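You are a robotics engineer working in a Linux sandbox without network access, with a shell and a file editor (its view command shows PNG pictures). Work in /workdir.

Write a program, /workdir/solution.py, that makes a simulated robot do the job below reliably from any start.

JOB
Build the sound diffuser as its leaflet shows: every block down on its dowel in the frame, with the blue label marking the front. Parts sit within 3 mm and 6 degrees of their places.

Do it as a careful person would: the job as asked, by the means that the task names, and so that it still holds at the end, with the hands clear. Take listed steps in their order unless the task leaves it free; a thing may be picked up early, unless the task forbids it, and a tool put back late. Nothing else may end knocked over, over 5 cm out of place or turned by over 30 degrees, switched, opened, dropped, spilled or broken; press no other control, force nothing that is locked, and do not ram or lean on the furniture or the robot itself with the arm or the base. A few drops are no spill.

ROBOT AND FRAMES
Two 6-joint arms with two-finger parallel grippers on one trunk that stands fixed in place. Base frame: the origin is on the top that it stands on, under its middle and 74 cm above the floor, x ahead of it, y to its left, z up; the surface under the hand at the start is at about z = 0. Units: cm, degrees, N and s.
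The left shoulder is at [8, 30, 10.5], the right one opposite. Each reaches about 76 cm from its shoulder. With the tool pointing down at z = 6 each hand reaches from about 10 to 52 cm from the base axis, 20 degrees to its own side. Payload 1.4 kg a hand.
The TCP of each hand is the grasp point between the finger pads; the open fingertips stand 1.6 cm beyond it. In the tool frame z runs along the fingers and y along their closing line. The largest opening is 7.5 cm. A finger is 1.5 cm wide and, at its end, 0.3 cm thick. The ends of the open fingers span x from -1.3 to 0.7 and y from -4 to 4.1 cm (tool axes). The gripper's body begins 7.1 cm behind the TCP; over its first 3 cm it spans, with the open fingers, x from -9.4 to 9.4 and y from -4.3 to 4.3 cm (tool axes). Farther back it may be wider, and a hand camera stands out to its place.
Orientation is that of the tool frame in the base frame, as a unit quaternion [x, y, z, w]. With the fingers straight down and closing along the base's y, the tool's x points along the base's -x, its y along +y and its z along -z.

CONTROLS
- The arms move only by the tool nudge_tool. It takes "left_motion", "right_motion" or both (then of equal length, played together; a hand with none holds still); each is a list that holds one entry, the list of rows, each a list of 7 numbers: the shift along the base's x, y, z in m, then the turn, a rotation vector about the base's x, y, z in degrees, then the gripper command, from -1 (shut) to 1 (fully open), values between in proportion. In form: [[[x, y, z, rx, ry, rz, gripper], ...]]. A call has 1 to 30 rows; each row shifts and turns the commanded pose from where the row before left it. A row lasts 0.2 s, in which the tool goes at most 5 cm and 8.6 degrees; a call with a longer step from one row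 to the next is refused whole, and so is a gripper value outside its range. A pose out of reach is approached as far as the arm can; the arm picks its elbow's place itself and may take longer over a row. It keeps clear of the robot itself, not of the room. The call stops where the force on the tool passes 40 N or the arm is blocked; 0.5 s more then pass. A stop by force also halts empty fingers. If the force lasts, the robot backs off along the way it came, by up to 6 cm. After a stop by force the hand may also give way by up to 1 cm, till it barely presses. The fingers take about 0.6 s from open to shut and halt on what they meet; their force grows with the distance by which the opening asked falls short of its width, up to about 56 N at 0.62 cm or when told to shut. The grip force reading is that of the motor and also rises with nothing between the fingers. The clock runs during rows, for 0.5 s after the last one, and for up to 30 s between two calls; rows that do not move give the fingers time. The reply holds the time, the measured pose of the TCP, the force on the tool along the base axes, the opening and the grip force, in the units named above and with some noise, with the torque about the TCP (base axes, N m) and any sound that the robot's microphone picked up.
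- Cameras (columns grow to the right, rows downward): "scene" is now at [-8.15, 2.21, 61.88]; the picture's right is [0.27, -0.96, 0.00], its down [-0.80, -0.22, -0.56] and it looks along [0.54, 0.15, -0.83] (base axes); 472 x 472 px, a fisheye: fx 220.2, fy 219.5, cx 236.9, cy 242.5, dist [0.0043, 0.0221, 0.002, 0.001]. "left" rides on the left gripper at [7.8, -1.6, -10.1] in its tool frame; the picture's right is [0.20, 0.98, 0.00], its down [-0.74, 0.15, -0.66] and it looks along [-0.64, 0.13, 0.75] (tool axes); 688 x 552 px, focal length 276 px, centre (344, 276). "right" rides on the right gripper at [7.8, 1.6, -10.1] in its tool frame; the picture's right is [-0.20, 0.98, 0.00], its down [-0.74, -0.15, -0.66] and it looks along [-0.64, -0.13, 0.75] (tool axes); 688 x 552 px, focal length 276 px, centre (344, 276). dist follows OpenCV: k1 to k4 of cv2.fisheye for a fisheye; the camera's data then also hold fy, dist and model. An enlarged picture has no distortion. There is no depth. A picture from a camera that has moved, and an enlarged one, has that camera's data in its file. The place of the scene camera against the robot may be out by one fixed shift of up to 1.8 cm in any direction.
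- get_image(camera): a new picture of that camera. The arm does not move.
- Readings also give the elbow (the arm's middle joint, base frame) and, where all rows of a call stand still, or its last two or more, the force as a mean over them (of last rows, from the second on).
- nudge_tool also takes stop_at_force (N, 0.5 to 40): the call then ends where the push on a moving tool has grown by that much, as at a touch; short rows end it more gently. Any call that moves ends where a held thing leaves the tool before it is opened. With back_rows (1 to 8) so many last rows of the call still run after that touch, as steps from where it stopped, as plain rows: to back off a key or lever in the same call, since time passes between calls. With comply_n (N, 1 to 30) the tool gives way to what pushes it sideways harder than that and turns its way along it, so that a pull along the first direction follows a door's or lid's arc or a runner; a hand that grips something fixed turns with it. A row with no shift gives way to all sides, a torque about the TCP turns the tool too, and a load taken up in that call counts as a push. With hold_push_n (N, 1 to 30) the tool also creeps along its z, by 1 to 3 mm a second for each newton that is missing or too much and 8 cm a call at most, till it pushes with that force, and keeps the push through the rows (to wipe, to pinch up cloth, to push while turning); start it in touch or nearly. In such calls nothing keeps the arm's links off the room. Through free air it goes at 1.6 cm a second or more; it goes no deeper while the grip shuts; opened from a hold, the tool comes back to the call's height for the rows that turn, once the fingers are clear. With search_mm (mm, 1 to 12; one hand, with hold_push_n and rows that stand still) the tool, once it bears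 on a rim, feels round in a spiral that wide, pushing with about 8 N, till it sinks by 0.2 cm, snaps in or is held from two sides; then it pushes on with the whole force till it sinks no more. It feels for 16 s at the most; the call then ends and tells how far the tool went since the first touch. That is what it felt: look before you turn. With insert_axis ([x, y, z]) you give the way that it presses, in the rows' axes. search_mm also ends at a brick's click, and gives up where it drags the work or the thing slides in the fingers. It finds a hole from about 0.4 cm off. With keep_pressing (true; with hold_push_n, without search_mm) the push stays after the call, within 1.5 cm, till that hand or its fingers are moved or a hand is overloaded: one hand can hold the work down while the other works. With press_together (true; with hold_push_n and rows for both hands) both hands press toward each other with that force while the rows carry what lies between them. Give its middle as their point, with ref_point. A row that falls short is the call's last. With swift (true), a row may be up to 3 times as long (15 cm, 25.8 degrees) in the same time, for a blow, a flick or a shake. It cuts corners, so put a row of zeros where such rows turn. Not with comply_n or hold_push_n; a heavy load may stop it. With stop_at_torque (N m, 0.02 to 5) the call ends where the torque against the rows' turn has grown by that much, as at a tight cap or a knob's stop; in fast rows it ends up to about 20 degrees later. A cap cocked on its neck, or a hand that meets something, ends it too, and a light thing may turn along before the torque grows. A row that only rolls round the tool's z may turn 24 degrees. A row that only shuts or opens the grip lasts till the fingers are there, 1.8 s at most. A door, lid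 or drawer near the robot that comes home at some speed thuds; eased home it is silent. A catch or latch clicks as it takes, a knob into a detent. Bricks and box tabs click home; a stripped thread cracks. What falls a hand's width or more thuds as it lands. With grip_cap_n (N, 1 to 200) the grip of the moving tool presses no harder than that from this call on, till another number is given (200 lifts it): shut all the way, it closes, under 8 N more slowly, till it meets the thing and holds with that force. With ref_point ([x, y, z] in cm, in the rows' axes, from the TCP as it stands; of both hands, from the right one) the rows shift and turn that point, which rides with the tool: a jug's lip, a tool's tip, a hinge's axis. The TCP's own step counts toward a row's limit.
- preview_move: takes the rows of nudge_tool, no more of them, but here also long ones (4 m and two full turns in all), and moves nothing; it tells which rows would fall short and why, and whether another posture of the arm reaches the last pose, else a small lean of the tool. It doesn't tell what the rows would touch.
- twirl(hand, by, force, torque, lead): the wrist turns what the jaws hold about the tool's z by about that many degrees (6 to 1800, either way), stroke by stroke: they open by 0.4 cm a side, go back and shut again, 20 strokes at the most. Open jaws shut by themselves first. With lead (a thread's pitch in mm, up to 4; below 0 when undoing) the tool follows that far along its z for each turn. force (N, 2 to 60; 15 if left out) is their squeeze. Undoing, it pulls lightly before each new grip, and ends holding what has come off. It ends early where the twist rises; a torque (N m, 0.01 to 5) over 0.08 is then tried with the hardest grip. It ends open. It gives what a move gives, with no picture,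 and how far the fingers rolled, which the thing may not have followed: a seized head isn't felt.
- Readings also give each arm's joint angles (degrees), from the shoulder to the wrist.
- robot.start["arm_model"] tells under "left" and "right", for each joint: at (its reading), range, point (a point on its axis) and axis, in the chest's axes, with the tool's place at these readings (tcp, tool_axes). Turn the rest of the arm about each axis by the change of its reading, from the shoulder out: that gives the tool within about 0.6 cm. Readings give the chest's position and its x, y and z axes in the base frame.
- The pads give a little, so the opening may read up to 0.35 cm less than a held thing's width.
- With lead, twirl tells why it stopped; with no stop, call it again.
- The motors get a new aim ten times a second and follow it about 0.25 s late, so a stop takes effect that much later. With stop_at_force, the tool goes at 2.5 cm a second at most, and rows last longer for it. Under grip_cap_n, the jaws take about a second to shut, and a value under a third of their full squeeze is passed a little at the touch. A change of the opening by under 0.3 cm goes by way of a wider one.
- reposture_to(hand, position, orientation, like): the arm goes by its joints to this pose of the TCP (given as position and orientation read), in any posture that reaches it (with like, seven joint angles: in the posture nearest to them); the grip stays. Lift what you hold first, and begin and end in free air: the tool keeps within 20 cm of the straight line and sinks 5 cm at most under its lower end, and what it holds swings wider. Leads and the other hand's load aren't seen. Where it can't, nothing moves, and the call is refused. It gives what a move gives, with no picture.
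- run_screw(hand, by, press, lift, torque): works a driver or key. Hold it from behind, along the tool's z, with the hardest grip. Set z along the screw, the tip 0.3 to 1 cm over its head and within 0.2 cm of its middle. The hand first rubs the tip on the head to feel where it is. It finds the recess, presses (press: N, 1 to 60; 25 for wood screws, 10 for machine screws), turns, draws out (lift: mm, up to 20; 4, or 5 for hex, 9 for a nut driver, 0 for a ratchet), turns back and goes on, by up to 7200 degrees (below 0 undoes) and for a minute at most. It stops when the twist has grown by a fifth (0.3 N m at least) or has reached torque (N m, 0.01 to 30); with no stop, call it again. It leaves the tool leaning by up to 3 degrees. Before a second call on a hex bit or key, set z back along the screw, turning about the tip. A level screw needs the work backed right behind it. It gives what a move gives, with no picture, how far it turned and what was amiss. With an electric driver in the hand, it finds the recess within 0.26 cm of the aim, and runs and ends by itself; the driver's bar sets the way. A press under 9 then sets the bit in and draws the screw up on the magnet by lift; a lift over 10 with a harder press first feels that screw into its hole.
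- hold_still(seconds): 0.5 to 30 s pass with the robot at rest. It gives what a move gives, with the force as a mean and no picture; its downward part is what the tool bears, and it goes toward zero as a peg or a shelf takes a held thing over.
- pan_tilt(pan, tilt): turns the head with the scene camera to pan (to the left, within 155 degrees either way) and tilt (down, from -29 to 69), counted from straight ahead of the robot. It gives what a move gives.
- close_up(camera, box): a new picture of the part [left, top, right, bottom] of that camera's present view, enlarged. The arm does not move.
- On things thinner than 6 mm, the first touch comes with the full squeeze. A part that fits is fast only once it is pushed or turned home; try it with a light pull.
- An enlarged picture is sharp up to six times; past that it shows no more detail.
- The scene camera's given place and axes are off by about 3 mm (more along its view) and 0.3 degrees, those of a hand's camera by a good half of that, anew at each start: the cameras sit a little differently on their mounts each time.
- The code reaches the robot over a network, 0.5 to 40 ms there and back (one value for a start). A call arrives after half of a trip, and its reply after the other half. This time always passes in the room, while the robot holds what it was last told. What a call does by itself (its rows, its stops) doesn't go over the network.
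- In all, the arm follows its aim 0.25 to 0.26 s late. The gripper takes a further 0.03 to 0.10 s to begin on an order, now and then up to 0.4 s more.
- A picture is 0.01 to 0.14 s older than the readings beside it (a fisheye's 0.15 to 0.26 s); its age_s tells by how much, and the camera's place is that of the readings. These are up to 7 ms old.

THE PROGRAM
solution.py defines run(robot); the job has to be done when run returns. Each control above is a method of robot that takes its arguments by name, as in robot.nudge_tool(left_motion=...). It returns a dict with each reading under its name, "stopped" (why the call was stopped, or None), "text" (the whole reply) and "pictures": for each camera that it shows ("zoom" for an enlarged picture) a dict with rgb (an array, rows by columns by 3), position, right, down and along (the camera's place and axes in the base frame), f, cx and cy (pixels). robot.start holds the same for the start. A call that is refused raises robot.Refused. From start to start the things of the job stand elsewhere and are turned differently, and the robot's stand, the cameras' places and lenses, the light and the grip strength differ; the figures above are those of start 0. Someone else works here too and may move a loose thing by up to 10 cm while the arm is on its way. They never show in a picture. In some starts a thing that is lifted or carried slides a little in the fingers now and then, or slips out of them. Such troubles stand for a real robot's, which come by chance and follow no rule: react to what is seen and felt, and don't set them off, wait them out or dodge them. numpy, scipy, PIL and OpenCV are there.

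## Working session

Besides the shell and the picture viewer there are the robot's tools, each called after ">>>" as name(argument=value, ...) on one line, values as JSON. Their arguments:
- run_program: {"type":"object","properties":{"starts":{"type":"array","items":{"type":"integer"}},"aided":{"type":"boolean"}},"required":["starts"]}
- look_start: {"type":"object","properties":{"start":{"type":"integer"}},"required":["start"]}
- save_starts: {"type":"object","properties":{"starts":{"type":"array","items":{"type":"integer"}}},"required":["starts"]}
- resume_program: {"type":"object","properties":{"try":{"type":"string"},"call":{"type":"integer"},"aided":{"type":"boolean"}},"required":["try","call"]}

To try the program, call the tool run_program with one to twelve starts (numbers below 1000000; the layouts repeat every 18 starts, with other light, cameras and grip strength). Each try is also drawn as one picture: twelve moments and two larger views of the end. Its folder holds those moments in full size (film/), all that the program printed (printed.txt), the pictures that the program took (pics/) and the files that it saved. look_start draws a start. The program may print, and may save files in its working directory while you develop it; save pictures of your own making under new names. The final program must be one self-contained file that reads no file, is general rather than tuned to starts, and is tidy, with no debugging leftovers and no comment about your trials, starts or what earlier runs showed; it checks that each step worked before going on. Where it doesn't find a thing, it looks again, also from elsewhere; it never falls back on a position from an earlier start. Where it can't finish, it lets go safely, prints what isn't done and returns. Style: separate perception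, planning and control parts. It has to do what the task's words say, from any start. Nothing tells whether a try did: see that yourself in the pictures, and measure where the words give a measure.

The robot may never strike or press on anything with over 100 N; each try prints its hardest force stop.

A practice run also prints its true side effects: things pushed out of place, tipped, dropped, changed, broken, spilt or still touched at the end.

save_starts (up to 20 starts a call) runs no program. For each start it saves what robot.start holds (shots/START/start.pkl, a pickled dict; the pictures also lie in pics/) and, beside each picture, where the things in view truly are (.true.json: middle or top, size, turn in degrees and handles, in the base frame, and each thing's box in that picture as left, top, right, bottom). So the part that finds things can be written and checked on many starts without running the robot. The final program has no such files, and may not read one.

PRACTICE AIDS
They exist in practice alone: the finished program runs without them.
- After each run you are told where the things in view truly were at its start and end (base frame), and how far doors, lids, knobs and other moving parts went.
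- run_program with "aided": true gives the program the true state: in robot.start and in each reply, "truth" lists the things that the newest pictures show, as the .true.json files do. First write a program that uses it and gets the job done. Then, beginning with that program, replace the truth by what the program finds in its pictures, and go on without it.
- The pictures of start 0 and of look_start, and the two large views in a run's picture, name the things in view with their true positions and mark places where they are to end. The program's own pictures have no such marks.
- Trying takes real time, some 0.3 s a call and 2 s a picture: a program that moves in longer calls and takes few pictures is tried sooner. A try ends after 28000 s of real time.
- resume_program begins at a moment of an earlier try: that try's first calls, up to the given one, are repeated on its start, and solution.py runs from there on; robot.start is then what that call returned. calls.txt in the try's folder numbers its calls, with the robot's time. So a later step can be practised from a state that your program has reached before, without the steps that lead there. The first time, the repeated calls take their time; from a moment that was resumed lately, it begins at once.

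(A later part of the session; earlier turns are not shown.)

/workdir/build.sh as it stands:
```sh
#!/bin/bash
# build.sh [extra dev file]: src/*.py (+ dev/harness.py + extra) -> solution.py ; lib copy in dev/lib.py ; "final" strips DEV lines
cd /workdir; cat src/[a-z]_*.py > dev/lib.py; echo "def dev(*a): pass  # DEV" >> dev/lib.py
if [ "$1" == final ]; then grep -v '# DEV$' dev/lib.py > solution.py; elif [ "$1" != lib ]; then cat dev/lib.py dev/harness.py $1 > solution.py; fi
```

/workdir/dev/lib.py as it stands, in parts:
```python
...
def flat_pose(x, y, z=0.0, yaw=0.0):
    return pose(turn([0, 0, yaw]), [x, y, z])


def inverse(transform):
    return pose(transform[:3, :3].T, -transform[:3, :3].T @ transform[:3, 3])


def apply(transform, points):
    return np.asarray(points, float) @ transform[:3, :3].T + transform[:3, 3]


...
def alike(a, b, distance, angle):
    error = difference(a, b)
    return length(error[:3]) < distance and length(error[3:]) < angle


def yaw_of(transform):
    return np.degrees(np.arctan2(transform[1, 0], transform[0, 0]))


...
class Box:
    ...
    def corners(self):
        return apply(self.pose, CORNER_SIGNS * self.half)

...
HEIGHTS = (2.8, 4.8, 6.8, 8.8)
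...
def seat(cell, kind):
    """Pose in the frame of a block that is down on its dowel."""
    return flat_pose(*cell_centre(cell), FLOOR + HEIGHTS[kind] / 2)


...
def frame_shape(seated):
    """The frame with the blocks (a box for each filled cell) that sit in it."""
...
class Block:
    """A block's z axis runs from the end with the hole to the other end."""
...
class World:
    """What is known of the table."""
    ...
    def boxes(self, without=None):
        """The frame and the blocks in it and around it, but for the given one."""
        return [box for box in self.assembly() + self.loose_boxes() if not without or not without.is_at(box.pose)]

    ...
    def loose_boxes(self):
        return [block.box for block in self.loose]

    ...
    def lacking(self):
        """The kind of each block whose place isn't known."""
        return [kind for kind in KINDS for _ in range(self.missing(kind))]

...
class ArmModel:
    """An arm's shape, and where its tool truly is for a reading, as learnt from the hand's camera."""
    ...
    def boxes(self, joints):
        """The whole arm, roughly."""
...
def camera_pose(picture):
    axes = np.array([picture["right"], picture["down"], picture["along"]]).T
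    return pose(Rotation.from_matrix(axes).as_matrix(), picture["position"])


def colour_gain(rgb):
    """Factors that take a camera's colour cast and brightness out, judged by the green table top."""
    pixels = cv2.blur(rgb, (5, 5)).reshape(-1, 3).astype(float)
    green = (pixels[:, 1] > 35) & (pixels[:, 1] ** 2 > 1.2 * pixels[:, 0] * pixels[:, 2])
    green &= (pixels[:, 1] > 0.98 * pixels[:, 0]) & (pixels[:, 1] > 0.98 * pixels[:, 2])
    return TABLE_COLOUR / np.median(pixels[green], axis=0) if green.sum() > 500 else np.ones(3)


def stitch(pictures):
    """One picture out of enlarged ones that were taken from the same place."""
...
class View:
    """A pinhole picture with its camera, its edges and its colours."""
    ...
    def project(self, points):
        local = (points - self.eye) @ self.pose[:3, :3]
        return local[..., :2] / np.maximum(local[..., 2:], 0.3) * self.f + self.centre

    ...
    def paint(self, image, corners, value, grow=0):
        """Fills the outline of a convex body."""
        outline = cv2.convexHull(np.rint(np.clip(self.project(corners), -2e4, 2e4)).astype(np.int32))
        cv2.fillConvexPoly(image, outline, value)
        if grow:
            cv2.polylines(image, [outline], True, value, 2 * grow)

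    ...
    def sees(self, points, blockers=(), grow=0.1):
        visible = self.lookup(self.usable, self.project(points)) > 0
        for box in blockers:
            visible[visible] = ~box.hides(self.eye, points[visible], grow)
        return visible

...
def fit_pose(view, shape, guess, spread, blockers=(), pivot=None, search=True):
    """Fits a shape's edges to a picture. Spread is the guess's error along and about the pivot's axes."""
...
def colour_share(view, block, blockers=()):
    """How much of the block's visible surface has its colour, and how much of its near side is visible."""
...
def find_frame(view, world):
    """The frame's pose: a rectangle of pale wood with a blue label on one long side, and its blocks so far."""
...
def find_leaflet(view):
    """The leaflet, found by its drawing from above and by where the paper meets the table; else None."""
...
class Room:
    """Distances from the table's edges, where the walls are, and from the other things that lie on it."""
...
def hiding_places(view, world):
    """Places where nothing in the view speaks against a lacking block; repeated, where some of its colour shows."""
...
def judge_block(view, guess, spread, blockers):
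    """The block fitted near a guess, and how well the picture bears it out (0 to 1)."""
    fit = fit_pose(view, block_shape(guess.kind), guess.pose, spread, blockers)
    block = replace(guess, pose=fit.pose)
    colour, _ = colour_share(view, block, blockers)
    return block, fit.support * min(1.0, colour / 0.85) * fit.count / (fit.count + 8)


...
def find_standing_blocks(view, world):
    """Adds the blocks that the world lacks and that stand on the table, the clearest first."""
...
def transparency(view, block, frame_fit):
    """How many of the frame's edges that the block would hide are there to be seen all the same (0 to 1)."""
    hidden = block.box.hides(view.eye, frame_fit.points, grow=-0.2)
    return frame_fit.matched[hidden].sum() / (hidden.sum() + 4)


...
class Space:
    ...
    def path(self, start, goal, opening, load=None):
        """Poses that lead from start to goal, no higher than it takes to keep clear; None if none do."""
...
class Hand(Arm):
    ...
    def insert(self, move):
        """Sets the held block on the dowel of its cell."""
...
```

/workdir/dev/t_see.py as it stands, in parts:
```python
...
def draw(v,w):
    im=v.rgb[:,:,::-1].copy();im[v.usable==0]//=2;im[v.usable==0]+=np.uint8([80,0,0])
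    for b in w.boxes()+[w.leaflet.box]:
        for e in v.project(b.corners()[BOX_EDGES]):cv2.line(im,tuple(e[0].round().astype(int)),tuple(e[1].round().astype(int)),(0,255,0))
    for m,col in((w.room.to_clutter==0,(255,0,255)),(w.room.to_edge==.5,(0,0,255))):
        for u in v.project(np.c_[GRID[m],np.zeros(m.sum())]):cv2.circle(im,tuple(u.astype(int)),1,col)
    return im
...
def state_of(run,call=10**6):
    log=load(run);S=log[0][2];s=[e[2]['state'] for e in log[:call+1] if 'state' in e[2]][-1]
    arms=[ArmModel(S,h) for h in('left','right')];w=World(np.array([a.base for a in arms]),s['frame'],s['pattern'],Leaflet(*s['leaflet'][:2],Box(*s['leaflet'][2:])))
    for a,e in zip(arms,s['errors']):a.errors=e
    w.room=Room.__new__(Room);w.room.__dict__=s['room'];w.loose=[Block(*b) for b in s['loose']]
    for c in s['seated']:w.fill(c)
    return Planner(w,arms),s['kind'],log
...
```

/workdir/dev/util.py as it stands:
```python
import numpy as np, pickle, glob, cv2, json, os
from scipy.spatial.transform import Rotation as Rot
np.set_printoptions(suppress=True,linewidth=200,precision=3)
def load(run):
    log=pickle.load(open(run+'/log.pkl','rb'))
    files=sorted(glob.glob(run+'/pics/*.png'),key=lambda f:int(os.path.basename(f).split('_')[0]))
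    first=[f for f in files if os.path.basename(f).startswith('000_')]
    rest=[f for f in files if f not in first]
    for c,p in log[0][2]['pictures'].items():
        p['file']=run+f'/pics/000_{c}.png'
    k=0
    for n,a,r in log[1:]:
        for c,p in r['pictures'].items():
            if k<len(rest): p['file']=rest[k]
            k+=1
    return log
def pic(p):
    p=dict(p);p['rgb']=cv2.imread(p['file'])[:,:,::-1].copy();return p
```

```bash
cd /workdir; cat > /tmp/t.py <<'E'
import sys;sys.path.insert(0,'dev')
from t_see import *
run=sys.argv[1]
log=load(run);S=log[0][2]
k=max(i for i,e in enumerate(log[:30]) if e[0]=='pan_tilt')
p=stitch([pic(r['pictures']['zoom']) for n,_,r in itertools.takewhile(lambda e:e[0]=='close_up',log[k+2:])][:8]);v=View(p,camera_pose(p),colour_gain(p['rgb']))
arms=[ArmModel(S,h) for h in('left','right')];AB=sum([a.boxes(a.parked) for a in arms],[])
w=World(np.array([a.base for a in arms]));F=find_frame(v,w);w.frame=flat_pose(*F[:2,3],0,yaw_of(F));v.pose=w.frame@inverse(F)@v.pose
for b in AB:v.paint(v.usable,b.corners(),0)
w.leaflet=find_leaflet(v);w.room=Room(v,w.bases,[])
find_standing_blocks(v,w)
w.room=Room(v,w.bases,w.boxes()+[w.leaflet.box])
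im=draw(v,w)
P=hiding_places(v,w);print(len(P),len(np.unique(P,axis=0)), np.sum(np.linalg.norm(P[:,:2]-[14.7,35.8],axis=1)<2))
U,c=np.unique(P,axis=0,return_counts=True)
for u,n in zip(v.project(U),c):cv2.circle(im,tuple(u.astype(int)),2,(0,255,255) if n==1 else (255,255,255),-1)
cv2.imwrite('v/a.png',im);print(im.shape)
print(U.min(0),U.max(0))
E
./build.sh lib; python3 /tmp/t.py runs/016_start12
```

```text
448 280 40
(987, 1688, 3)
[  7. -42.   2.] [76. 53.  2.]
```

View /workdir/v/a.png

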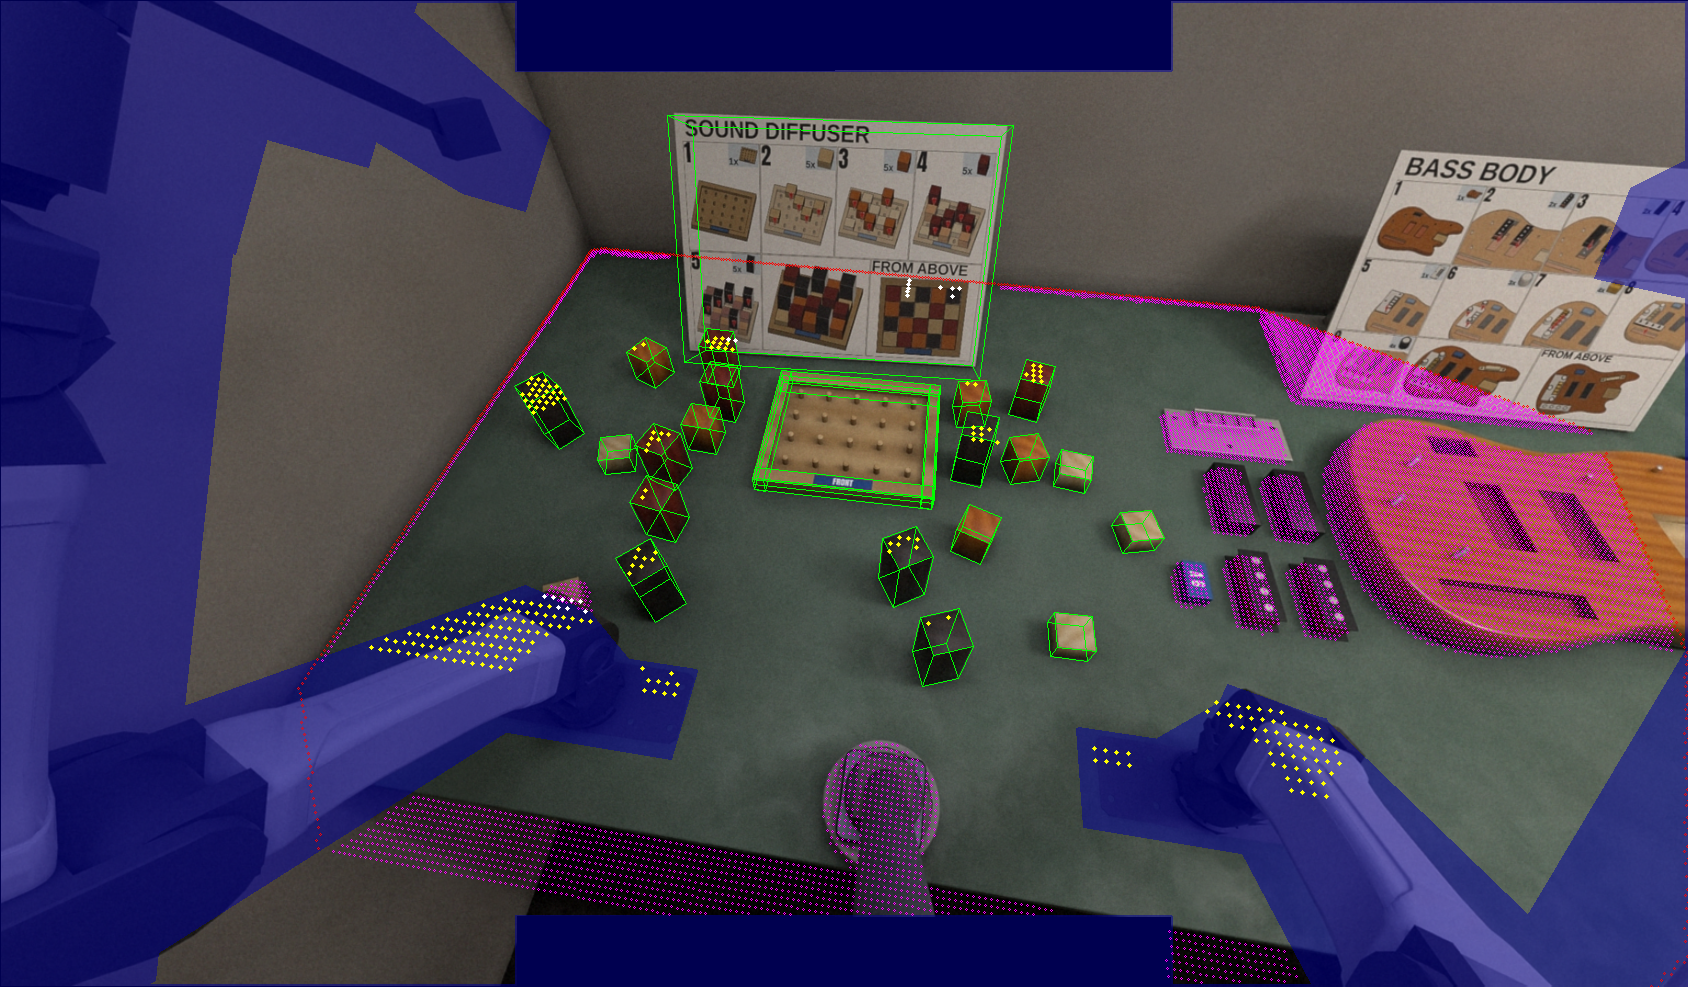

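```bash
cd /workdir; cat src/c_kin.py src/f_ctl.py
```

```text
# ======================================================================================
# Model of the robot
# ======================================================================================

TOOL_DOWN = np.diag([-1.0, 1.0, -1.0])
FULL_OPENING = 7.5
FINGER_TIP = np.array([0.35, 0.0, 1.6])
# Outline of a finger in the tool's x and z, with its thickness there.
FINGER_FRONT = np.array([[0.7, 1.55, 0.3], [0.8, -1.8, 0.95], [1.0, -4.6, 2.4], [1.0, -6.6, 2.4]])
FINGER_BACK = np.array([[-0.1, 1.55, 0.3], [-3.3, -1.8, 0.95], [-7.6, -4.6, 2.4], [-9.4, -5.0, 2.4]])
GRIPPER_BODY = Box(flat_pose(-4.3, 0, -7.6), np.array([5.1, 4.5, 1.2]))


def tool_pose(position, heading, tilt):
    """Fingers down, then swung out by tilt towards the heading."""
    return pose(turn([0, 0, heading]) @ turn([0, -tilt, 0]) @ TOOL_DOWN, position)


def finger_corners(opening, side):
    outline = np.vstack([FINGER_FRONT, FINGER_BACK])
    return np.vstack([np.c_[outline[:, 0], side * (opening / 2 + part * outline[:, 2]), outline[:, 1]]
                      for part in (0, 1)])


class Kinematics:
    """One arm: a turning base, three joints that pitch, one that swings sideways and one that rolls."""
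    JOINTS = [0, 1, 3, 4, 5, 6]
    SQUARE = np.array([0.0, 0.0, 90.0, 90.0, 90.0, 0.0])    # here all axes lie along the base's

    def __init__(self, start, hand):
        model = start["arm_model"][hand]
        chest = pose(np.array(start["chest axes"]).T, start["chest position"])
        self.range = np.array(model["range"])[self.JOINTS]
        self.points = apply(chest, model["point"])[self.JOINTS]
        self.axes = unit(np.array(model["axis"])[self.JOINTS] @ chest[:3, :3].T)
        tool = chest @ pose(Rotation.from_matrix(np.array(model["tool_axes"]).T).as_matrix(), model["tcp"])
        links = self.links(self.SQUARE - np.array(model["at"])[self.JOINTS])
        self.points = np.array([apply(link, point) for link, point in zip(links, self.points)])
        self.axes = np.round([link[:3, :3] @ axis for link, axis in zip(links, self.axes)])
        self.tool = links[-1] @ tool
        self.wrist = np.r_[self.points[5, :2], self.points[4, 2]]
        self.base = self.points[0]

    def links(self, angles):
        chain, result = np.eye(4), []
        for angle, point, axis in zip(angles, self.points, self.axes):
            rotation = turn(axis * angle)
            chain = chain @ pose(rotation, point - rotation @ point)
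            result.append(chain)
        return result

    def forward(self, joints):
        return self.links(joints - self.SQUARE)[-1] @ self.tool

    def skeleton(self, joints):
        """Shoulder, elbow, end of the forearm, wrist motor and wrist."""
        links = self.links(joints - self.SQUARE)
        motor = self.wrist + [5.5, 0, 0]
        return np.array([self.points[1], apply(links[1], self.points[2]), apply(links[2], self.points[3]),
                         apply(links[3], motor), apply(links[3], self.wrist)])

    def solve(self, tool):
        """Joint angles for a tool pose, whatever their ranges; None if the arm is too short."""
        motion = tool @ inverse(self.tool)
        wrist = apply(motion, self.wrist) - self.base
        heading = np.arctan2(wrist[1], wrist[0])
        m = turn([0, 0, -np.degrees(heading)]) @ motion[:3, :3]
        pitch, roll = np.arctan2(m[0, 2], m[2, 2]), np.arctan2(m[1, 0], m[1, 1])
        swing = -np.arcsin(np.clip(m[1, 2], -1, 1))
        # In the arm's plane a point is the complex number height + i * reach.
        shoulder, elbow, end, middle = (complex(p[2], p[0]) for p in
                                        np.vstack([self.points[1:4], self.wrist]) - self.base)
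        upper, fore = elbow - shoulder, end - elbow
        span = complex(wrist[2], np.hypot(*wrist[:2])) - (middle - end) * np.exp(1j * pitch) - shoulder
        cosine = (abs(span) ** 2 - abs(upper) ** 2 - abs(fore) ** 2) / (2 * abs(upper) * abs(fore))
        if abs(cosine) > 1:
            return None
        bend = np.arccos(cosine) - np.angle(fore / upper)
        lift = np.angle(span / (upper + fore * np.exp(1j * bend)))
        angles = np.degrees([heading, lift, bend, pitch - lift - bend, swing, roll])
        return self.SQUARE + angles * self.axes.sum(axis=1)

    def margin(self, joints):
        """How far the joints are from the nearest end of a range, or from a stretched elbow."""
        if joints is None:
            return -90.0
        return min(np.min(joints - self.range[:, 0]), np.min(self.range[:, 1] - joints), (joints[2] - 28) / 3)


def spheres_along(a, b, radius, spacing):
    count = int(length(np.subtract(b, a)) / spacing) + 2
    return np.c_[np.linspace(a, b, count), np.full(count, radius)]


def box_along(a, b, radius):
    return Box(pose(axes_along(b - a), (a + b) / 2), np.array([0, 0, length(b - a) / 2]) + radius)


@lru_cache(maxsize=None)
def hand_spheres(opening, camera_side):
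    """Spheres (x, y, z, radius) in the tool's axes that cover the hand, with more margin away from the tips."""
    parts = []
    for level in (0, 0.25, 0.5, 0.75, 1, 1.33, 1.67, 2, 3):
        front, back = (np.array([np.interp(level, range(4), column) for column in edge.T])
                       for edge in (FINGER_FRONT, FINGER_BACK))
        for side, thickness in itertools.product((-1, 1), (0, front[2])):
            y = side * (opening / 2 + thickness)
            parts.append(spheres_along([front[0], y, front[1]], [back[0], y, back[1]], 0.25 + 0.15 * level, 1.3))
    for y, z in itertools.product(np.linspace(-4.3, 4.3, 7), (-6.6, -8.5)):
        parts.append(spheres_along([-9.3, y, z], [0.7, y, z], 0.9, 1.6))
    camera = [8.5, 1.75 * camera_side, -11.0]
    parts += [[[*camera, 2.4]], spheres_along([-2, 0, -12.2], camera, 1.4, 1.5),
              spheres_along([-4.4, 0, -11], [-4.4, 0, -17], 4.0, 3)]
    return np.vstack(parts)


class ArmModel:
    """An arm's shape, and where its tool truly is for a reading, as learnt from the hand's camera."""
    # Unknowns: six joint offsets, sag of three joints, shift of the arm's base, shift of the camera.
    SPREAD = np.array([1.2, 1.2, 1.2, 1.5, 1.5, 1.5, 0.5, 0.5, 0.5, 0.8, 0.8, 0.2, 0.12, 0.12, 0.12])
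    NOISE = np.array([0.15, 0.15, 0.12, 0.35, 0.35, 0.35])

    def __init__(self, start, hand):
        self.hand, self.kinematics = hand, Kinematics(start, hand)
        self.mount = inverse(self.read(start)) @ camera_pose(start["pictures"][hand])
        self.errors, self.doubt = np.zeros(len(self.SPREAD)), np.diag(self.SPREAD ** 2)

    def read(self, reply):
        return pose(Rotation.from_quat(reply[self.hand + "_orientation"]).as_matrix(),
                    reply[self.hand + "_position"])

    def true_pose(self, reading, errors=None):
        errors = self.errors if errors is None else errors
        joints = self.kinematics.solve(reading)
        if joints is None:
            return moved(reading, errors[9:12])
        reach = np.linalg.norm((self.kinematics.skeleton(joints) - self.kinematics.base)[:, :2], axis=1)
        joints = joints + errors[:6]
        joints[1:4] += errors[6:9] * (reach[4] - reach[:3]) / [30, 25, 7]
        return moved(self.kinematics.forward(joints), errors[9:12])

    def reading_for(self, tool):
        reading = tool
        for _ in range(3):
            error = difference(tool, self.true_pose(reading))
            reading = moved(reading, error[:3], error[3:])
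        return reading

    def camera(self, reading, errors=None):
        errors = self.errors if errors is None else errors
        return self.true_pose(reading, errors) @ moved(self.mount, errors[12:])

    def learn(self, reading, camera):
        """Takes in where the camera truly was at this reading (a Kalman filter's step)."""
        expected = self.camera(reading)
        slopes = np.array([difference(self.camera(reading, self.errors + step), expected)
                           for step in 0.01 * np.eye(len(self.errors))]).T / 0.01
        gain = self.doubt @ slopes.T @ np.linalg.inv(slopes @ self.doubt @ slopes.T + np.diag(self.NOISE ** 2))
        self.errors = self.errors + gain @ difference(camera, expected)
        self.doubt = self.doubt - gain @ slopes @ self.doubt

    def joints(self, tool):
        """The joint readings, to a fraction of a degree, that put the tool at a true pose."""
        joints = self.kinematics.solve(pose(tool[:3, :3], tool[:3, 3] - self.errors[9:12]))
        return None if joints is None else joints - self.offsets()

    def tool(self, joints):
        return moved(self.kinematics.forward(joints + self.offsets()), self.errors[9:12])

    def skeleton(self, joints):
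        return self.kinematics.skeleton(joints + self.offsets()) + self.errors[9:12]

    def offsets(self):
        return self.errors[:6] + np.r_[0, self.errors[6:8], 0, 0, 0]

    def margin(self, tool):
        return self.kinematics.margin(self.joints(tool))

    @property
    def base(self):
        return np.r_[self.kinematics.base[:2] + self.errors[9:11], 0]

    def heading_to(self, point):
        return np.degrees(np.arctan2(point[1] - self.base[1], point[0] - self.base[0]))

    def pedestal(self):
        return Box(flat_pose(*self.base[:2], 6.5), np.array([4.0, 4.0, 6.5]))

    @property
    def parked(self):
        """Joint angles at which the arm is folded up, out of the head's view of the table."""
        return np.array([15.0 * np.sign(self.base[1]), -45.0, 94.0, 5.0, 90.0, 0.0])

    def eye(self, tool):
        return apply(tool, self.mount[:3, 3])

    def own_gap(self, joints, spheres):
        """How much more room than the robot demands the spheres leave to the arm's shoulder and upper arm."""
        links = self.kinematics.links(joints + self.offsets() - Kinematics.SQUARE)
        x, y, _ = self.kinematics.base
        parts = (Box(links[0] @ flat_pose(x + 1.7, y, 7), np.array([3.0, 2.2, 5.6])),
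                 Box(links[1] @ flat_pose(x + 2.0, y, 24), np.array([1.7, 3.4, 13.0])))
        return min(np.min(box.distance(spheres[:, :3] - self.errors[9:12]) - spheres[:, 3]) for box in parts) - 1.6

    def spheres(self, tool, opening):
        local = hand_spheres(round(opening, 1), np.sign(self.mount[1, 3]))
        return np.c_[apply(tool, local[:, :3]), local[:, 3]]

    def boxes(self, joints):
        """The whole arm, roughly."""
        shoulder, elbow, end, motor, wrist = self.skeleton(joints)
        tool, offset = self.tool(joints), 5 * unit(elbow - shoulder)
        return [self.pedestal(), Box(flat_pose(*self.base), np.array([4.3, 10.8, 0.3])),
                box_along(shoulder + 0.6 * offset, elbow, 3.6), box_along(elbow + offset, end, 4.2),
                box_along(motor, wrist, 4.0), Box(tool @ flat_pose(-4.3, 0, -7), np.array([5.5, 6.5, 9.0])),
                Box(tool @ flat_pose(5, self.mount[1, 3], -11.3), np.array([5.8, 2.2, 2.2]))]


# ======================================================================================
# Control
# ======================================================================================

class Setback(Exception):
    """A step did not work out; the table has to be looked at anew."""


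class Head:
    """The scene camera. It sees sharply only through enlarged pictures, which are stitched together."""

    def __init__(self, robot):
        self.robot, self.lens = robot, robot.start["pictures"]["scene"]
        self.pose, self.correction, self.gain = camera_pose(self.lens), np.eye(4), None

    def face(self, pan, tilt=55.0):
        self.robot.pan_tilt(pan=float(pan), tilt=tilt)
        self.robot.hold_still(seconds=0.5)
        self.correction = np.eye(4)

    def enlarge(self, low, high):
        lens = self.lens
        window = np.array(list(itertools.product(*np.linspace(low, high, 5).T)))
        matrix = np.array([[lens["f"], 0, lens["cx"]], [0, lens.get("fy", lens["f"]), lens["cy"]], [0, 0, 1]])
        pixels = cv2.fisheye.distortPoints(window[None], matrix, np.array(lens["dist"]))[0]
        pixels = np.clip(pixels, 0, lens["rgb"].shape[1::-1])
        box = [int(v) for v in np.r_[np.floor(pixels.min(axis=0)), np.ceil(pixels.max(axis=0))]]
        return self.robot.close_up(camera="scene", box=box)["pictures"]["zoom"]

    def look(self, points=None, tile=0.62):
        """A view that holds these points, or else all of the table before the robot."""
        low, high = np.array([-1.23, -0.61]), np.array([1.23, 0.61])
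        if points is not None:
            local = apply(inverse(self.pose), points)
            flat = np.clip(local[:, :2] / local[:, 2:], -1.3, 1.3)
            low, high = flat.min(axis=0) - 0.02, flat.max(axis=0) + 0.02
        counts = np.ceil((high - low) / tile).astype(int)
        size = (high - low) / counts
        picture = stitch([self.enlarge(low + size * index - 0.01, low + size * index + size + 0.01)
                          for index in np.ndindex(*counts)])
        if points is None:
            self.gain = colour_gain(picture["rgb"])
        self.pose = self.correction @ camera_pose(picture)
        return View(picture, self.pose, self.gain)

    def level(self, view, frame):
        """Corrects the camera's place so that the frame lies flat on the table; returns the frame's pose."""
        level = flat_pose(*frame[:2, 3], 0, yaw_of(frame))
        self.correction = level @ inverse(frame) @ self.correction
        self.pose = view.pose = level @ inverse(frame) @ view.pose
        return level



class Arm:
    """Moves one arm and reads its camera. Poses are true ones, as far as the arm's model knows."""
    ROW = np.array([2.6, 6.5])      # the longest shift and turn of one row
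    MAX_ROWS = 30

    def __init__(self, robot, model):
        self.robot, self.model, self.hand = robot, model, model.hand
        self.picture = robot.start["pictures"][self.hand]
        self.gain = colour_gain(self.picture["rgb"])
        self.note(robot.start)
        self.command, self.grip = self.reading, FULL_OPENING

    def note(self, reply):
        self.reading, self.opening = self.model.read(reply), reply[self.hand + "_opening"]
        self.force = np.array(reply.get(self.hand + "_mean force", reply[self.hand + "_wrist_force"]))
        self.joints = np.array(reply[self.hand + "_joint angles"])[Kinematics.JOINTS]

    @property
    def tool(self):
        return self.model.true_pose(self.reading)

    def play(self, commands, **options):
        """Runs one row for each commanded pose. Returns why the robot stopped, or None."""
        for first in range(0, len(commands), self.MAX_ROWS):
            poses = [self.command] + commands[first:first + self.MAX_ROWS]
            rows = [np.r_[difference(b, a) / [100, 100, 100, 1, 1, 1], 2 * self.grip / FULL_OPENING - 1].tolist()
                    for a, b in zip(poses, poses[1:])]
            reply = self.robot.nudge_tool(**{self.hand + "_motion": [rows]}, **options)
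            self.note(reply)
            stopped = reply["stopped"] or next((text for key, text in reply.items() if "out of reach" in key), None)
            self.command = self.reading if stopped else poses[-1]
            if stopped:
                return stopped
        return None

    def glide(self, commands, pace=1.0, rest=2, **options):
        """Goes smoothly through commanded poses, then rests for some rows."""
        poses = [self.command] + list(commands)
        steps = np.array([difference(b, a) for a, b in zip(poses, poses[1:])])
        marks = np.r_[0, np.cumsum((np.linalg.norm(steps.reshape(-1, 2, 3), axis=2) / self.ROW).max(axis=1) + 1e-6)]
        count = int(marks[-1] / pace) + (4 if marks[-1] > pace else 1)
        speed = np.minimum(1, (np.minimum(np.arange(count), np.arange(count)[::-1]) + 1) / 3)
        rows = []
        for place in np.interp(marks[-1] * np.cumsum(speed) / speed.sum(), marks, np.arange(len(marks))):
            index = min(int(place), len(steps) - 1)
            rows.append(moved(poses[index], *np.split((place - index) * steps[index], 2)))
        return self.play(rows + [poses[-1]] * rest, **options)

    def follow(self, tools, pace=1.0, rest=2, **options):
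        stopped = self.glide([self.model.reading_for(tool) for tool in tools], pace, rest, **options)
        if stopped:
            raise Setback(f"the {self.hand} arm was stopped on its way")

    def shift(self, shift, spin=(0, 0, 0), pace=0.3, rest=2):
        """Moves the commanded pose on from where it is."""
        return self.glide([moved(self.command, shift, spin)], pace, rest)

    def slacken(self):
        """Brings the command to where the arm is, within the joints' ranges, so that it presses on nothing."""
        kinematics = self.model.kinematics
        inward = difference(kinematics.forward(np.clip(self.joints, *(kinematics.range + [2, -2]).T)),
                            kinematics.forward(self.joints))
        self.glide([moved(self.reading, inward[:3], inward[3:])], rest=0)

    def settle_at(self, tool, tolerance=0.15):
        """Makes up for the distance by which the soft joints rest off their command."""
        for _ in range(3):
            error = difference(tool, self.tool)
            if length(error[:3]) < tolerance and length(error[3:]) < 1.0:
                return
            self.shift(np.clip(0.8 * error[:3], -0.6, 0.6), np.clip(0.6 * error[3:], -2, 2))

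    def set_fingers(self, opening, rows=3):
        self.grip = opening
        self.play([self.command] * rows)

    def look(self, point=None, zoom=2.0):
        """A view from the hand, enlarged around a point if one is given, with the gripper masked out."""
        if point is None:
            picture = self.robot.get_image(camera=self.hand)["pictures"][self.hand]
        else:
            whole = View(self.picture, self.model.camera(self.reading), self.gain)
            half = whole.size / zoom / 2
            middle = np.clip(whole.project(point), half, whole.size - half)
            box = [int(v) for v in np.r_[middle - half, middle + half]]
            picture = self.robot.close_up(camera=self.hand, box=box)["pictures"]["zoom"]
        self.reading = camera_pose(picture) @ inverse(self.model.mount)
        view = View(picture, self.model.camera(self.reading), self.gain)
        tool = self.tool
        for corners in (finger_corners(self.opening, -1), finger_corners(self.opening, 1), GRIPPER_BODY.corners()):
            view.paint(view.usable, apply(tool, corners), 0, grow=round(view.f / 70))
        return view
```

```bash
cd /workdir; cat src/g_hand.py src/a_base.py
```

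```text
class Hand(Arm):
    """What one arm does with blocks, guided by its camera."""
    AIM_ERROR = np.array([0.5, 0.5, 0.3, 0.7, 0.7, 3])      # of a block as the head has placed it
    CONTACT_FORCE = 5.5
    MAX_LEAN = 5.0      # a block that leans more than this is lifted out before it is straightened
    # Offsets for feeling around: a row for each descent into a cell, in it one for each landing on an edge.
    PROBES = 0.14 * np.array([[[0, 0], [0, 0], [1, 1], [-1, -1]], [[0, 0], [-1, 1], [1, -1], [0, 0]], 2 * SIDES[:, :2]])

    def __init__(self, robot, model, planner):
        super().__init__(robot, model)
        self.planner, self.world = planner, planner.world
        self.load = None        # the block between the fingers, in the tool's axes
        self.source = None      # where that block was taken from
        self.sightings = 0      # how often it has been measured as it now sits
        self.frame = None       # the frame as this hand's camera last saw it

    @property
    def held(self):
        return replace(self.load, pose=self.tool @ self.load.pose)

    def check_grip(self):
        if self.load and abs(self.opening - WIDTH) > 0.5:
            self.load = None
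            raise Setback("the block is not between the fingers")

    def travel(self, goal, rest=2):
        space, opening = self.planner.space(self.model), max(self.opening, self.grip)
        path = space.path(self.tool, goal, opening, self.load and self.load.box)
        if path is None:
            raise Setback(f"the {self.hand} arm has no free way")
        try:
            self.follow(path + [goal], rest=rest)
        finally:
            self.check_grip()

    @property
    def is_parked(self):
        return np.abs(self.joints - self.model.parked).max() < 5

    def park(self):
        if not self.is_parked:
            self.travel(self.model.tool(self.model.parked), rest=1)
            if not alike(self.command, self.reading, 1.5, 4):
                self.command = self.reading

    def rise(self, height):
        """Stops pressing, and goes straight up by this much or as far as the joints allow."""
        self.slacken()
        while height > 0 and self.model.margin(raised(self.tool, height)) < 1:
            height -= 0.5
        if height > 0:
            self.shift([0, 0, height])

    def withdraw(self):
        """Rises from where a step went wrong, till the hand and its block are above the things close by."""
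        if self.is_parked:
            return
        if not self.load:
            self.set_fingers(min(max(self.opening + 1, RELEASE_OPENING), FULL_OPENING))
        lowest = min(apply(self.tool, FINGER_TIP)[2], *(self.held.box.corners()[:, 2] if self.load else [np.inf]))
        tops = [box.corners()[:, 2].max() for box in self.world.boxes() if box.distance(self.tool[:3, 3]) < 9]
        self.rise(max(tops + [0]) + 1.5 - lowest)

    def calibrate(self):
        """Learns the arm's errors from views of the frame. Returns how many of them showed it."""
        self.grip, count = OPENINGS[0], 0
        for tool in self.planner.frame_viewpoints(self.model):
            self.travel(tool)
            view = self.look()
            spread = np.array([1, 1, 0.6, 2.5, 2.5, 2.5]) * (0.6 if count else 1)
            fit = fit_pose(view, frame_shape(self.world.seated), self.world.frame, spread, self.world.loose_boxes(),
                           pivot=pose(position=view.eye))
            dev('cal', self.hand, round(fit.support, 2), difference(self.world.frame @ inverse(fit.pose) @ view.pose, view.pose))  # DEV
            if fit.support > 0.6:
                self.model.learn(self.reading, self.world.frame @ inverse(fit.pose) @ view.pose)
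                count += 1
        return count

    # ---- taking, putting down and pushing ----

    def aim_at(self, block, tool, opening):
        """Goes above a pose by a block, and returns the block as the hand's camera sees it."""
        self.grip = opening
        self.travel(self.planner.space(self.model).lifted(tool, tool[2, 3] + APPROACH))
        view, others = self.look(block.middle, 1.5), self.world.boxes(block)
        seen, quality = judge_block(view, block, self.AIM_ERROR if block.on_table else 1.3 * ANYHOW, others)
        dev('aim', round(quality, 2), difference(seen.pose, block.pose))  # DEV
        if quality < 0.5:
            self.world.remove(block)
            raise Setback("the block is not where it was")
        checked = check_ends(view, seen, others)
        if not alike(checked.pose, block.pose, 1.5, 12):
            self.world.remove(block)
            self.world.loose.append(checked.settled() if block.on_table else checked)
            raise Setback("the block lies otherwise than it seemed")
        return checked

    def reach_down(self, tool):
        self.follow([raised(tool, RISE)], pace=0.5, rest=0)
        self.follow([tool], pace=0.2, stop_at_force=18)
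        self.settle_at(tool)

    def take(self, move):
        block = self.aim_at(move.block, move.block.pose @ move.grasp, move.opening)
        self.reach_down(block.pose @ move.grasp)
        seen, quality = judge_block(self.look(block.middle), block, 0.4 * self.AIM_ERROR, self.world.boxes(move.block))
        dev('at', round(quality, 2), difference(seen.pose, block.pose), difference(seen.pose @ move.grasp, self.tool))  # DEV
        if quality > 0.55:
            block = seen
            self.settle_at(block.pose @ move.grasp)
        self.set_fingers(0.0)
        self.world.remove(move.block)
        self.source, self.sightings = move.block.middle, 0
        self.load = replace(block, pose=as_gripped(inverse(self.tool) @ block.pose))
        dev('closed', self.opening)  # DEV
        self.check_grip()
        self.shift([0, 0, RISE + 0.4], pace=0.3, rest=0)
        self.check_grip()

    def sink(self, depth, step=0.28):
        """Goes down by this much, unless the hand meets something and then rests on it. Returns whether it did."""
        count = max(1, round(depth / step))
        free, lag = np.clip(self.force[2], 0, 4), self.reading[2, 3] - self.command[2, 3]
        for _ in range(count):
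            stopped = self.shift([0, 0, -depth / count], pace=0.15, rest=0)
            self.check_grip()
            dev('    sink', self.force, difference(self.command, self.reading)[:3])  # DEV
            if stopped or self.force[2] > free + self.CONTACT_FORCE:
                self.shift([0, 0, max(0, self.reading[2, 3] - self.command[2, 3] - lag)], rest=1)
                return True
        return False

    def release(self, opening, rise=RISE):
        self.set_fingers(opening)
        self.load = None
        self.shift([0, 0, rise + 0.4], pace=0.3, rest=0)

    def put_down(self, target):
        """Sets the held block on the table."""
        self.travel(raised(target @ inverse(self.load.pose), RISE))
        self.watch_load(self.look(self.held.middle), self.world.boxes(), in_the_open=True)
        self.follow([raised(target @ inverse(self.load.pose), 1.0)], pace=0.2)
        if not self.sink(2.5):
            raise Setback("the block did not meet the table")
        self.world.loose.append(replace(self.load, pose=target).settled())
        self.release(OPENINGS[0])

    def push(self, push):
        seen = self.aim_at(push.block, push.start, 0.0)
        start, end = (moved(tool, seen.middle - push.block.middle) for tool in (push.start, push.end))
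        self.reach_down(start)
        self.world.remove(push.block)
        self.world.loose.append(replace(seen, pose=push.target))
        self.follow([end], pace=0.15, rest=0, stop_at_force=18)
        back = moved(end, 0.25 * (start - end)[:3, 3])
        self.follow([back, raised(back, RISE)], pace=0.3, rest=0)

    # ---- into the frame ----

    def watch_load(self, view, others, in_the_open):
        """Refines where the block is between the fingers, and notes a slide. Returns whether it was made out."""
        fit, slid = find_held_block(view, self.held, self.tool @ flat_pose(*PAD), others, in_the_open)
        dev('  held', round(fit.support, 2), difference(inverse(self.tool) @ fit.pose, self.load.pose), 'SLID' * bool(slid))  # DEV
        if fit.support < 0.4:
            return False
        self.sightings = 1 if slid else self.sightings + 1
        change = difference(inverse(self.tool) @ fit.pose, self.load.pose) / min(self.sightings, 4)
        self.load = replace(self.load, pose=moved(self.load.pose, change[:3], change[3:]))
        return True

    def watch_cell(self, cell, from_above=False):
        """Measures the held block and the frame; from above the cell, it searches widely for both."""
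        place = apply(self.frame, [*cell_centre(cell), self.foot(cell)[2, 3]])
        view = self.look((place + self.held.middle) / 2, 1.8)
        if not self.watch_load(view, replace(self.world, frame=self.frame).boxes(), from_above) and from_above:
            raise Setback("the held block can't be made out")
        spread = np.array([0.15, 0.15, 0.1, 0.3, 0.3, 0.4]) * (2.5 if from_above else 1)
        fit = fit_pose(self.look() if from_above else view, frame_shape(self.world.seated), self.frame, spread,
                       self.world.loose_boxes() + [self.held.box], pose(position=place), from_above)
        dev('  frame', round(fit.support, 2), fit.count, difference(fit.pose, self.frame))  # DEV
        if fit.support > 0.4:
            self.frame = fit.pose
        elif from_above:
            raise Setback("the frame is not where it was")
        dev('  FOOT', difference(self.foot(cell), np.eye(4)), self.force)  # DEV

    def foot(self, cell):
        """Pose of the held block's underside over the middle of a cell, in the frame's axes."""
        foot = inverse(self.frame @ flat_pose(*cell_centre(cell))) @ self.held.pose
        return foot @ flat_pose(0, 0, -HEIGHTS[self.load.kind] / 2, -90 * round(yaw_of(foot) / 90))

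    def steer(self, cell, offset, height):
        """Brings the block's underside to a place over the cell, always from above, since the joints have friction.

        Returns whether it met nothing on the way.
        """
        foot = self.frame @ flat_pose(*cell_centre(cell)) @ self.foot(cell)
        error = difference(self.frame @ flat_pose(*(cell_centre(cell) + offset), height), foot)
        spin = error[3:] if length(error[3:]) > 0.9 else np.zeros(3)
        lever = self.tool[:3, 3] - foot[:3, 3]
        goal = moved(self.command, error[:3] + turn(spin) @ lever - lever, spin)
        detour = [raised(self.command, error[2] + 0.4), raised(goal, 0.7)] if error[2] > -0.25 else []
        stopped = self.glide(detour + [goal], pace=0.15)
        self.check_grip()
        return not stopped and self.force[2] < self.CONTACT_FORCE + 1 and length(self.force) < 18

    def line_up(self, cell, offset, height, tolerance, steps):
        """Steers the block's underside, look by look, to just above an edge. Returns whether that went smoothly."""
        for left in range(steps)[::-1]:
            above = self.foot(cell)[2, 3] - height
            if not self.steer(cell, offset, height + (0.55 * above if left and above > 1.1 else 0.3)):
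                return False
            self.watch_cell(cell)
            foot = self.foot(cell)
            if lean_of(foot) > self.MAX_LEAN:
                return False
            if foot[2, 3] < height + 0.6 and length(foot[:2, 3] - offset) < tolerance:
                break
        return True

    def lower_into(self, cell, probes):
        """Takes the block down past one edge after the other, and feels around whenever it lands on one.

        Returns whether it came down on the frame's floor.
        """
        heights, offsets = (np.array(part) for part in zip(*edges_around(self.world, cell)))
        stops, first = np.r_[heights[1:] + 0.9, FLOOR - 1.2], 0
        for probe in probes:
            for edge in range(first, len(heights)):
                offset, care = offsets[edge] + probe * (edge == first), (0.17, 2) if edge > first else (0.08, 5)
                if not self.line_up(cell, offset, heights[edge], *care) or self.sink(self.foot(cell)[2, 3] - stops[edge]):
                    break
            self.watch_cell(cell)
            foot = self.foot(cell)
            if foot[2, 3] < FLOOR + 0.5:
                return True
            if lean_of(foot) > self.MAX_LEAN:
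                return False
            first = np.abs(heights - 0.4 - foot[2, 3]).argmin()
            dev(' STUCK at', heights[first], offset)  # DEV
            self.rise(heights[first] + 0.9 - foot[2, 3])
            self.watch_cell(cell)
        return False

    def insert(self, move):
        """Sets the held block on the dowel of its cell."""
        cell, self.frame = move.cell, self.world.frame
        hover = hover_rise(self.world, cell)
        self.travel(raised(move.target @ inverse(self.load.pose), hover))
        for probes in self.PROBES:
            self.check_grip()
            self.watch_cell(cell, from_above=True)
            tool = move.target @ inverse(self.load.pose)
            if not alike(tool, move.target @ move.grasp, 0.5, 4):
                if self.planner.fitting_cost(self.planner.space(self.model), tool, cell) is None:
                    raise Setback("the block has slid too far in the fingers")
            if self.lower_into(cell, probes):
                self.release(RELEASE_OPENING)
                self.world.fill(cell)
                return
            dev(' AGAIN')  # DEV
            self.rise(FLOOR + hover - self.foot(cell)[2, 3])
        raise Setback("the block does not go down onto its dowel")
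"""Builds the sound diffuser: twenty blocks go onto the dowels of the frame, as the leaflet shows."""
import itertools
from dataclasses import dataclass, field, replace
from functools import cached_property, lru_cache

import cv2
import numpy as np
from scipy.spatial.transform import Rotation


# ======================================================================================
# Geometry (centimetres and degrees)
# ======================================================================================

def turn(vector):
    """Rotation matrix of a rotation vector."""
    return cv2.Rodrigues(np.radians(np.asarray(vector, float)))[0]


def turn_vector(matrix):
    return Rotation.from_matrix(matrix[:3, :3]).as_rotvec(degrees=True)


def pose(rotation=None, position=(0, 0, 0)):
    result = np.eye(4)
    if rotation is not None:
        result[:3, :3] = rotation
    result[:3, 3] = position
    return result


def flat_pose(x, y, z=0.0, yaw=0.0):
    return pose(turn([0, 0, yaw]), [x, y, z])


def inverse(transform):
    return pose(transform[:3, :3].T, -transform[:3, :3].T @ transform[:3, 3])


def apply(transform, points):
    return np.asarray(points, float) @ transform[:3, :3].T + transform[:3, 3]


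def moved(transform, shift=(0, 0, 0), spin=(0, 0, 0)):
    """The pose shifted along, and turned in place about, the outer axes."""
    return pose(turn(spin) @ transform[:3, :3], transform[:3, 3] + shift)


def raised(transform, height):
    return pose(transform[:3, :3], transform[:3, 3] + [0, 0, height])


def difference(goal, start):
    """Shift and turn (six numbers) that lead from one pose to the other."""
    return np.r_[goal[:3, 3] - start[:3, 3], turn_vector(goal[:3, :3] @ start[:3, :3].T)]


def alike(a, b, distance, angle):
    error = difference(a, b)
    return length(error[:3]) < distance and length(error[3:]) < angle


def yaw_of(transform):
    return np.degrees(np.arctan2(transform[1, 0], transform[0, 0]))


def lean_of(transform):
    """Angle between the pose's z axis and the vertical."""
    return np.degrees(np.arccos(np.clip(transform[2, 2], -1, 1)))


def wrap(angle, period=360.0):
    return (angle + period / 2) % period - period / 2


def unit(vectors):
    return vectors / (np.linalg.norm(vectors, axis=-1, keepdims=True) + 1e-12)


def length(vector):
    return float(np.linalg.norm(vector))


def axes_along(direction):
    """Some rotation whose z axis has this direction."""
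    along = unit(direction)
    side = unit(np.cross(along, [0.01, 0.0, 1.0]))
    return np.c_[side, np.cross(along, side), along]


SQUARE_CORNERS = np.array([[1.0, 1.0], [-1.0, 1.0], [-1.0, -1.0], [1.0, -1.0]])
CORNER_SIGNS = np.array(list(itertools.product((-1, 1), repeat=3)), float)
BOX_EDGES = np.array([(a, a | bit) for a in range(8) for bit in (1, 2, 4) if not a & bit])


def face_points(fractions):
    """Points on the faces of the cube from -1 to 1, with the faces' normals."""
    pairs = np.array(list(itertools.product(fractions, repeat=2)))
    points, normals = ([np.roll(np.c_[np.full(len(pairs), side), flat], axis, axis=1)
                        for axis in range(3) for side in (-1.0, 1.0)] for flat in (pairs, 0 * pairs))
    return np.vstack(points), np.vstack(normals)


@dataclass
class Box:
    """A cuboid, given by the pose of its middle and its half sizes."""
    pose: np.ndarray
    half: np.ndarray

    def corners(self):
        return apply(self.pose, CORNER_SIGNS * self.half)

    def surface(self, count=4):
        """Points spread over the faces, up to their edges."""
        return apply(self.pose, face_points(np.linspace(-1, 1, count))[0] * self.half)

    def distance(self, points):
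        """Signed distance of points from the surface."""
        beyond = np.abs((points - self.pose[:3, 3]) @ self.pose[:3, :3]) - self.half
        return np.linalg.norm(np.maximum(beyond, 0), axis=-1) + np.minimum(beyond.max(axis=-1), 0)

    def entry(self, eye, rays, grow=0.0):
        """At what multiple of its length each ray enters the box (infinity if never), and across which axis."""
        start = (eye - self.pose[:3, 3]) @ self.pose[:3, :3]
        rays = rays @ self.pose[:3, :3] + 1e-12
        a, b = (-self.half - grow - start) / rays, (self.half + grow - start) / rays
        near = np.minimum(a, b)
        enter, leave = near.max(axis=-1), np.maximum(a, b).min(axis=-1)
        return np.where((enter < leave) & (leave > 0), enter, np.inf), near.argmax(axis=-1)

    def hides(self, eye, points, grow=-0.01):
        """Which of the points lie behind the box as seen from the eye."""
        return self.entry(eye, points - eye, grow)[0] < 1

    def gap(self, others):
        """The least distance from the other boxes; below zero where they overlap."""
        points = self.surface(7)
        near = [box for box in others if box.distance(self.pose[:3, 3]) < length(self.half) + 5]
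        return min([5.0] + [min(box.distance(points).min(), self.distance(box.corners()).min()) for box in near])
```

```bash
cd /workdir; awk '$1>=935 && $1<=1010' runs/016_start35/dev.txt | grep -vE 'sink|  frame' | cut -c1-170 | tail -42; cat >> dev/t_see.py <<'E'
def head_views(log):
    """(call, view, first fit) for each head view that was used for a fit"""
    tiles=[]
    for i,(n,k,r) in enumerate(log):
        if n=='close_up' and k['camera']=='scene':
            tiles.append(r['pictures']['zoom'])
            if r['fits']:
                f=r['fits'][0];t=tiles;tiles=[]
                yield i,(lambda t=t,f=f:View(stitch([pic(p) for p in t]),f['cam'],f['gain'])),f
        else:tiles=[]
E
cat > /tmp/t2.py <<'E'
import sys;sys.path.insert(0,'dev')
from t_see import *
import pickle
out=[]
for run in sys.argv[2:]:
    log=load(run);states=[i for i,e in enumerate(log) if 'state' in e[2]]
    hv=[h for h in head_views(log) if len(h[2]['boxes'])>1 and h[0]>40]
    for i,mk,f in hv[1::2]:
        nxt=[s for s in states if i<=s<i+8]
        if not nxt:continue
        P,_,_=state_of(run,nxt[0]);w=P.world;v=mk()
        if w.lacking():continue
        for cell,kind in w.pattern.items():
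            block=Block(kind,w.frame@seat(cell,kind));others=w.boxes(block);exp=cell in w.seated
            top = apply(block.pose, [[x, y, HEIGHTS[kind] / 2] for x in (-1.6, 0, 1.6) for y in (-1.6, 0, 1.6)])
            if v.sees(top,others).mean()<.7 or (kind>0 and (cell[0]+i)%4):continue
            seen,q=judge_block(v,block,[0.04, 0.04, 0.5, 0.2, 0.2, 3],others)
            ff=fit_pose(v,frame_shape({c:b for c,b in w.seated.items() if c!=cell}),w.frame,[0.1,0.1,0.1,0.2,0.2,0.5],w.loose_boxes(),search=False)
            out.append((run,i,cell,kind,exp,q,colour_share(v,block,others)[0],transparency(v,block,ff),alike(seen.pose,block.pose,.35,5.5)))
pickle.dump(out,open(sys.argv[1],'wb'))
E
(timeout 550 python3 /tmp/t2.py /tmp/o1.pkl runs/016_start{2,3,5,6,9} &  timeout 550 python3 /tmp/t2.py /tmp/o2.pkl runs/016_start{11,14,29,31,36}; wait)
cat > /tmp/t3.py <<'E'
import pickle,numpy as np
o=pickle.load(open('/tmp/o1.pkl','rb'))+pickle.load(open('/tmp/o2.pkl','rb'))
for k in range(4):
  for e in (True,False):
    a=np.array([r[5:] for r in o if r[3]==k and r[4]==e],float)
    if len(a):print(k,e,len(a),*[np.percentile(a[:,j],[0,5,50,95,100]).round(2) for j in range(3)],a[:,3].mean().round(2))
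E
python3 /tmp/t3.py
```

```text
938   FOOT [ 0.24 -0.17  4.26 -0.82 -0.24 -0.17] [ 1.98 -1.8   0.62]
940   held 0.89 [ 0.    0.    0.   -0.12  0.06  0.09] 
940   FOOT [ 0.26  0.32  4.41 -0.68 -0.44 -0.63] [ 0.57 -0.83  0.26]
942   held 0.94 [-0.01  0.    0.   -0.06  0.19  0.04] 
942   FOOT [ 0.1   0.27  4.13 -0.08 -0.22 -0.09] [ 2.47 -3.79  0.9 ]
947   held 0.9 [-0.01  0.01  0.25 -0.13 -1.84 -0.1 ] SLID
947   FOOT [ 0.07  0.31  2.47  1.75 -0.34 -0.23] [ 2.12 -3.46  0.76]
949   held 0.84 [ 0.01 -0.01 -0.01  0.15 -0.03 -0.12] 
949   FOOT [-0.11  0.26  3.17  0.56  0.31  0.58] [ 0.77 -0.59  0.76]
959   held 0.88 [ 0.12 -0.06 -0.1   1.37  3.64 -0.06] SLID
959   FOOT [ 0.16 -0.23  1.2  -3.25 -1.15  0.37] [-2.7  3.7  0.8]
963 frame 0.83 [-0.01  0.   -0.06]
963 seat (3, 2) 0.79 [-0.04  5.52]
963 seat (4, 1) 0.8 [-0.06  3.27]
964 STEP Move right red [30.03 -0.83  4.56] 0 None cost 3.4 tilt 8 z 8.1
967 aim 0.78 [ 0.07  0.02 -0.04 -0.79  0.18 -1.1 ]
967 hole 2 -0.1 None
971 at 0.73 [ 0.05  0.   -0.04  0.25 -0.28 -0.31] [ 0.06  0.08 -0.09  0.2  -0.31 -0.58]
972 closed 3.67
974 ODD {'stopped': 'stopped in row 8 (right hand): the held thing left the tool; the commanded pose is now the measured one', 'stopped in row 8 (right hand)': 'the held 
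974 SETBACK the block is not between the fingers
979 frame 0.76 [0.03 0.03 0.02]
979 seat (1, 3) 0.49 [0.07 1.11]
979 seat (2, 1) 0.7 [0.04 3.03]
979 seat (2, 2) 0.0 [0.03 0.29]
986 fallen [(2, [30.3, -1.0, 6.5], 33, 0.71, 0.15), (2, [25.2, 2.5, 9.9], 82, 0.07, 0.65)]
986 fallen []
986 fallen []
988 fallen []
988 hand search [0]
991 fallen [(0, [36.9, 12.3, 4.2], 60, 0.13, 0.67), (0, [35.9, 12.2, 4.3], 60, 0.07, 0.71)]
991 hand search [0]
993 fallen []
993 hand search [0]
997 fallen []
997 hand search [0]
999 fallen []
999 hand search [0]
1003 fallen []
1003 hand search [0]
1008 fallen []
1008 hand search [0]
0 True 330 [0.57 0.65 0.75 0.85 0.88] [0.83 0.9  1.   1.   1.  ] [0.   0.   0.02 0.12 0.19] 1.0
0 False 65 [0.07 0.09 0.17 0.29 0.36] [1. 1. 1. 1. 1.] [0.25 0.31 0.62 0.9  0.92] 0.55
1 True 56 [0.55 0.59 0.78 0.86 0.88] [0.95 0.96 0.99 1.   1.  ] [0.   0.   0.02 0.16 0.3 ] 1.0
1 False 49 [0.  0.  0.  0.  0.1] [0.  0.  0.  0.  0.3] [0.38 0.46 0.76 0.91 0.92] 0.59
2 True 42 [0.71 0.73 0.8  0.87 0.87] [0.82 0.89 0.96 1.   1.  ] [0.   0.   0.01 0.17 0.36] 1.0
2 False 83 [0. 0. 0. 0. 0.] [0.   0.   0.   0.   0.09] [0.46 0.54 0.76 0.9  0.93] 0.59
3 True 8 [0.76 0.77 0.82 0.89 0.89] [0.79 0.81 0.93 0.99 1.  ] [0.   0.   0.   0.06 0.08] 1.0
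3 False 117 [0.   0.   0.   0.03 0.1 ] [0.   0.   0.   0.08 0.27] [0.5  0.69 0.79 0.91 0.93] 0.55
```

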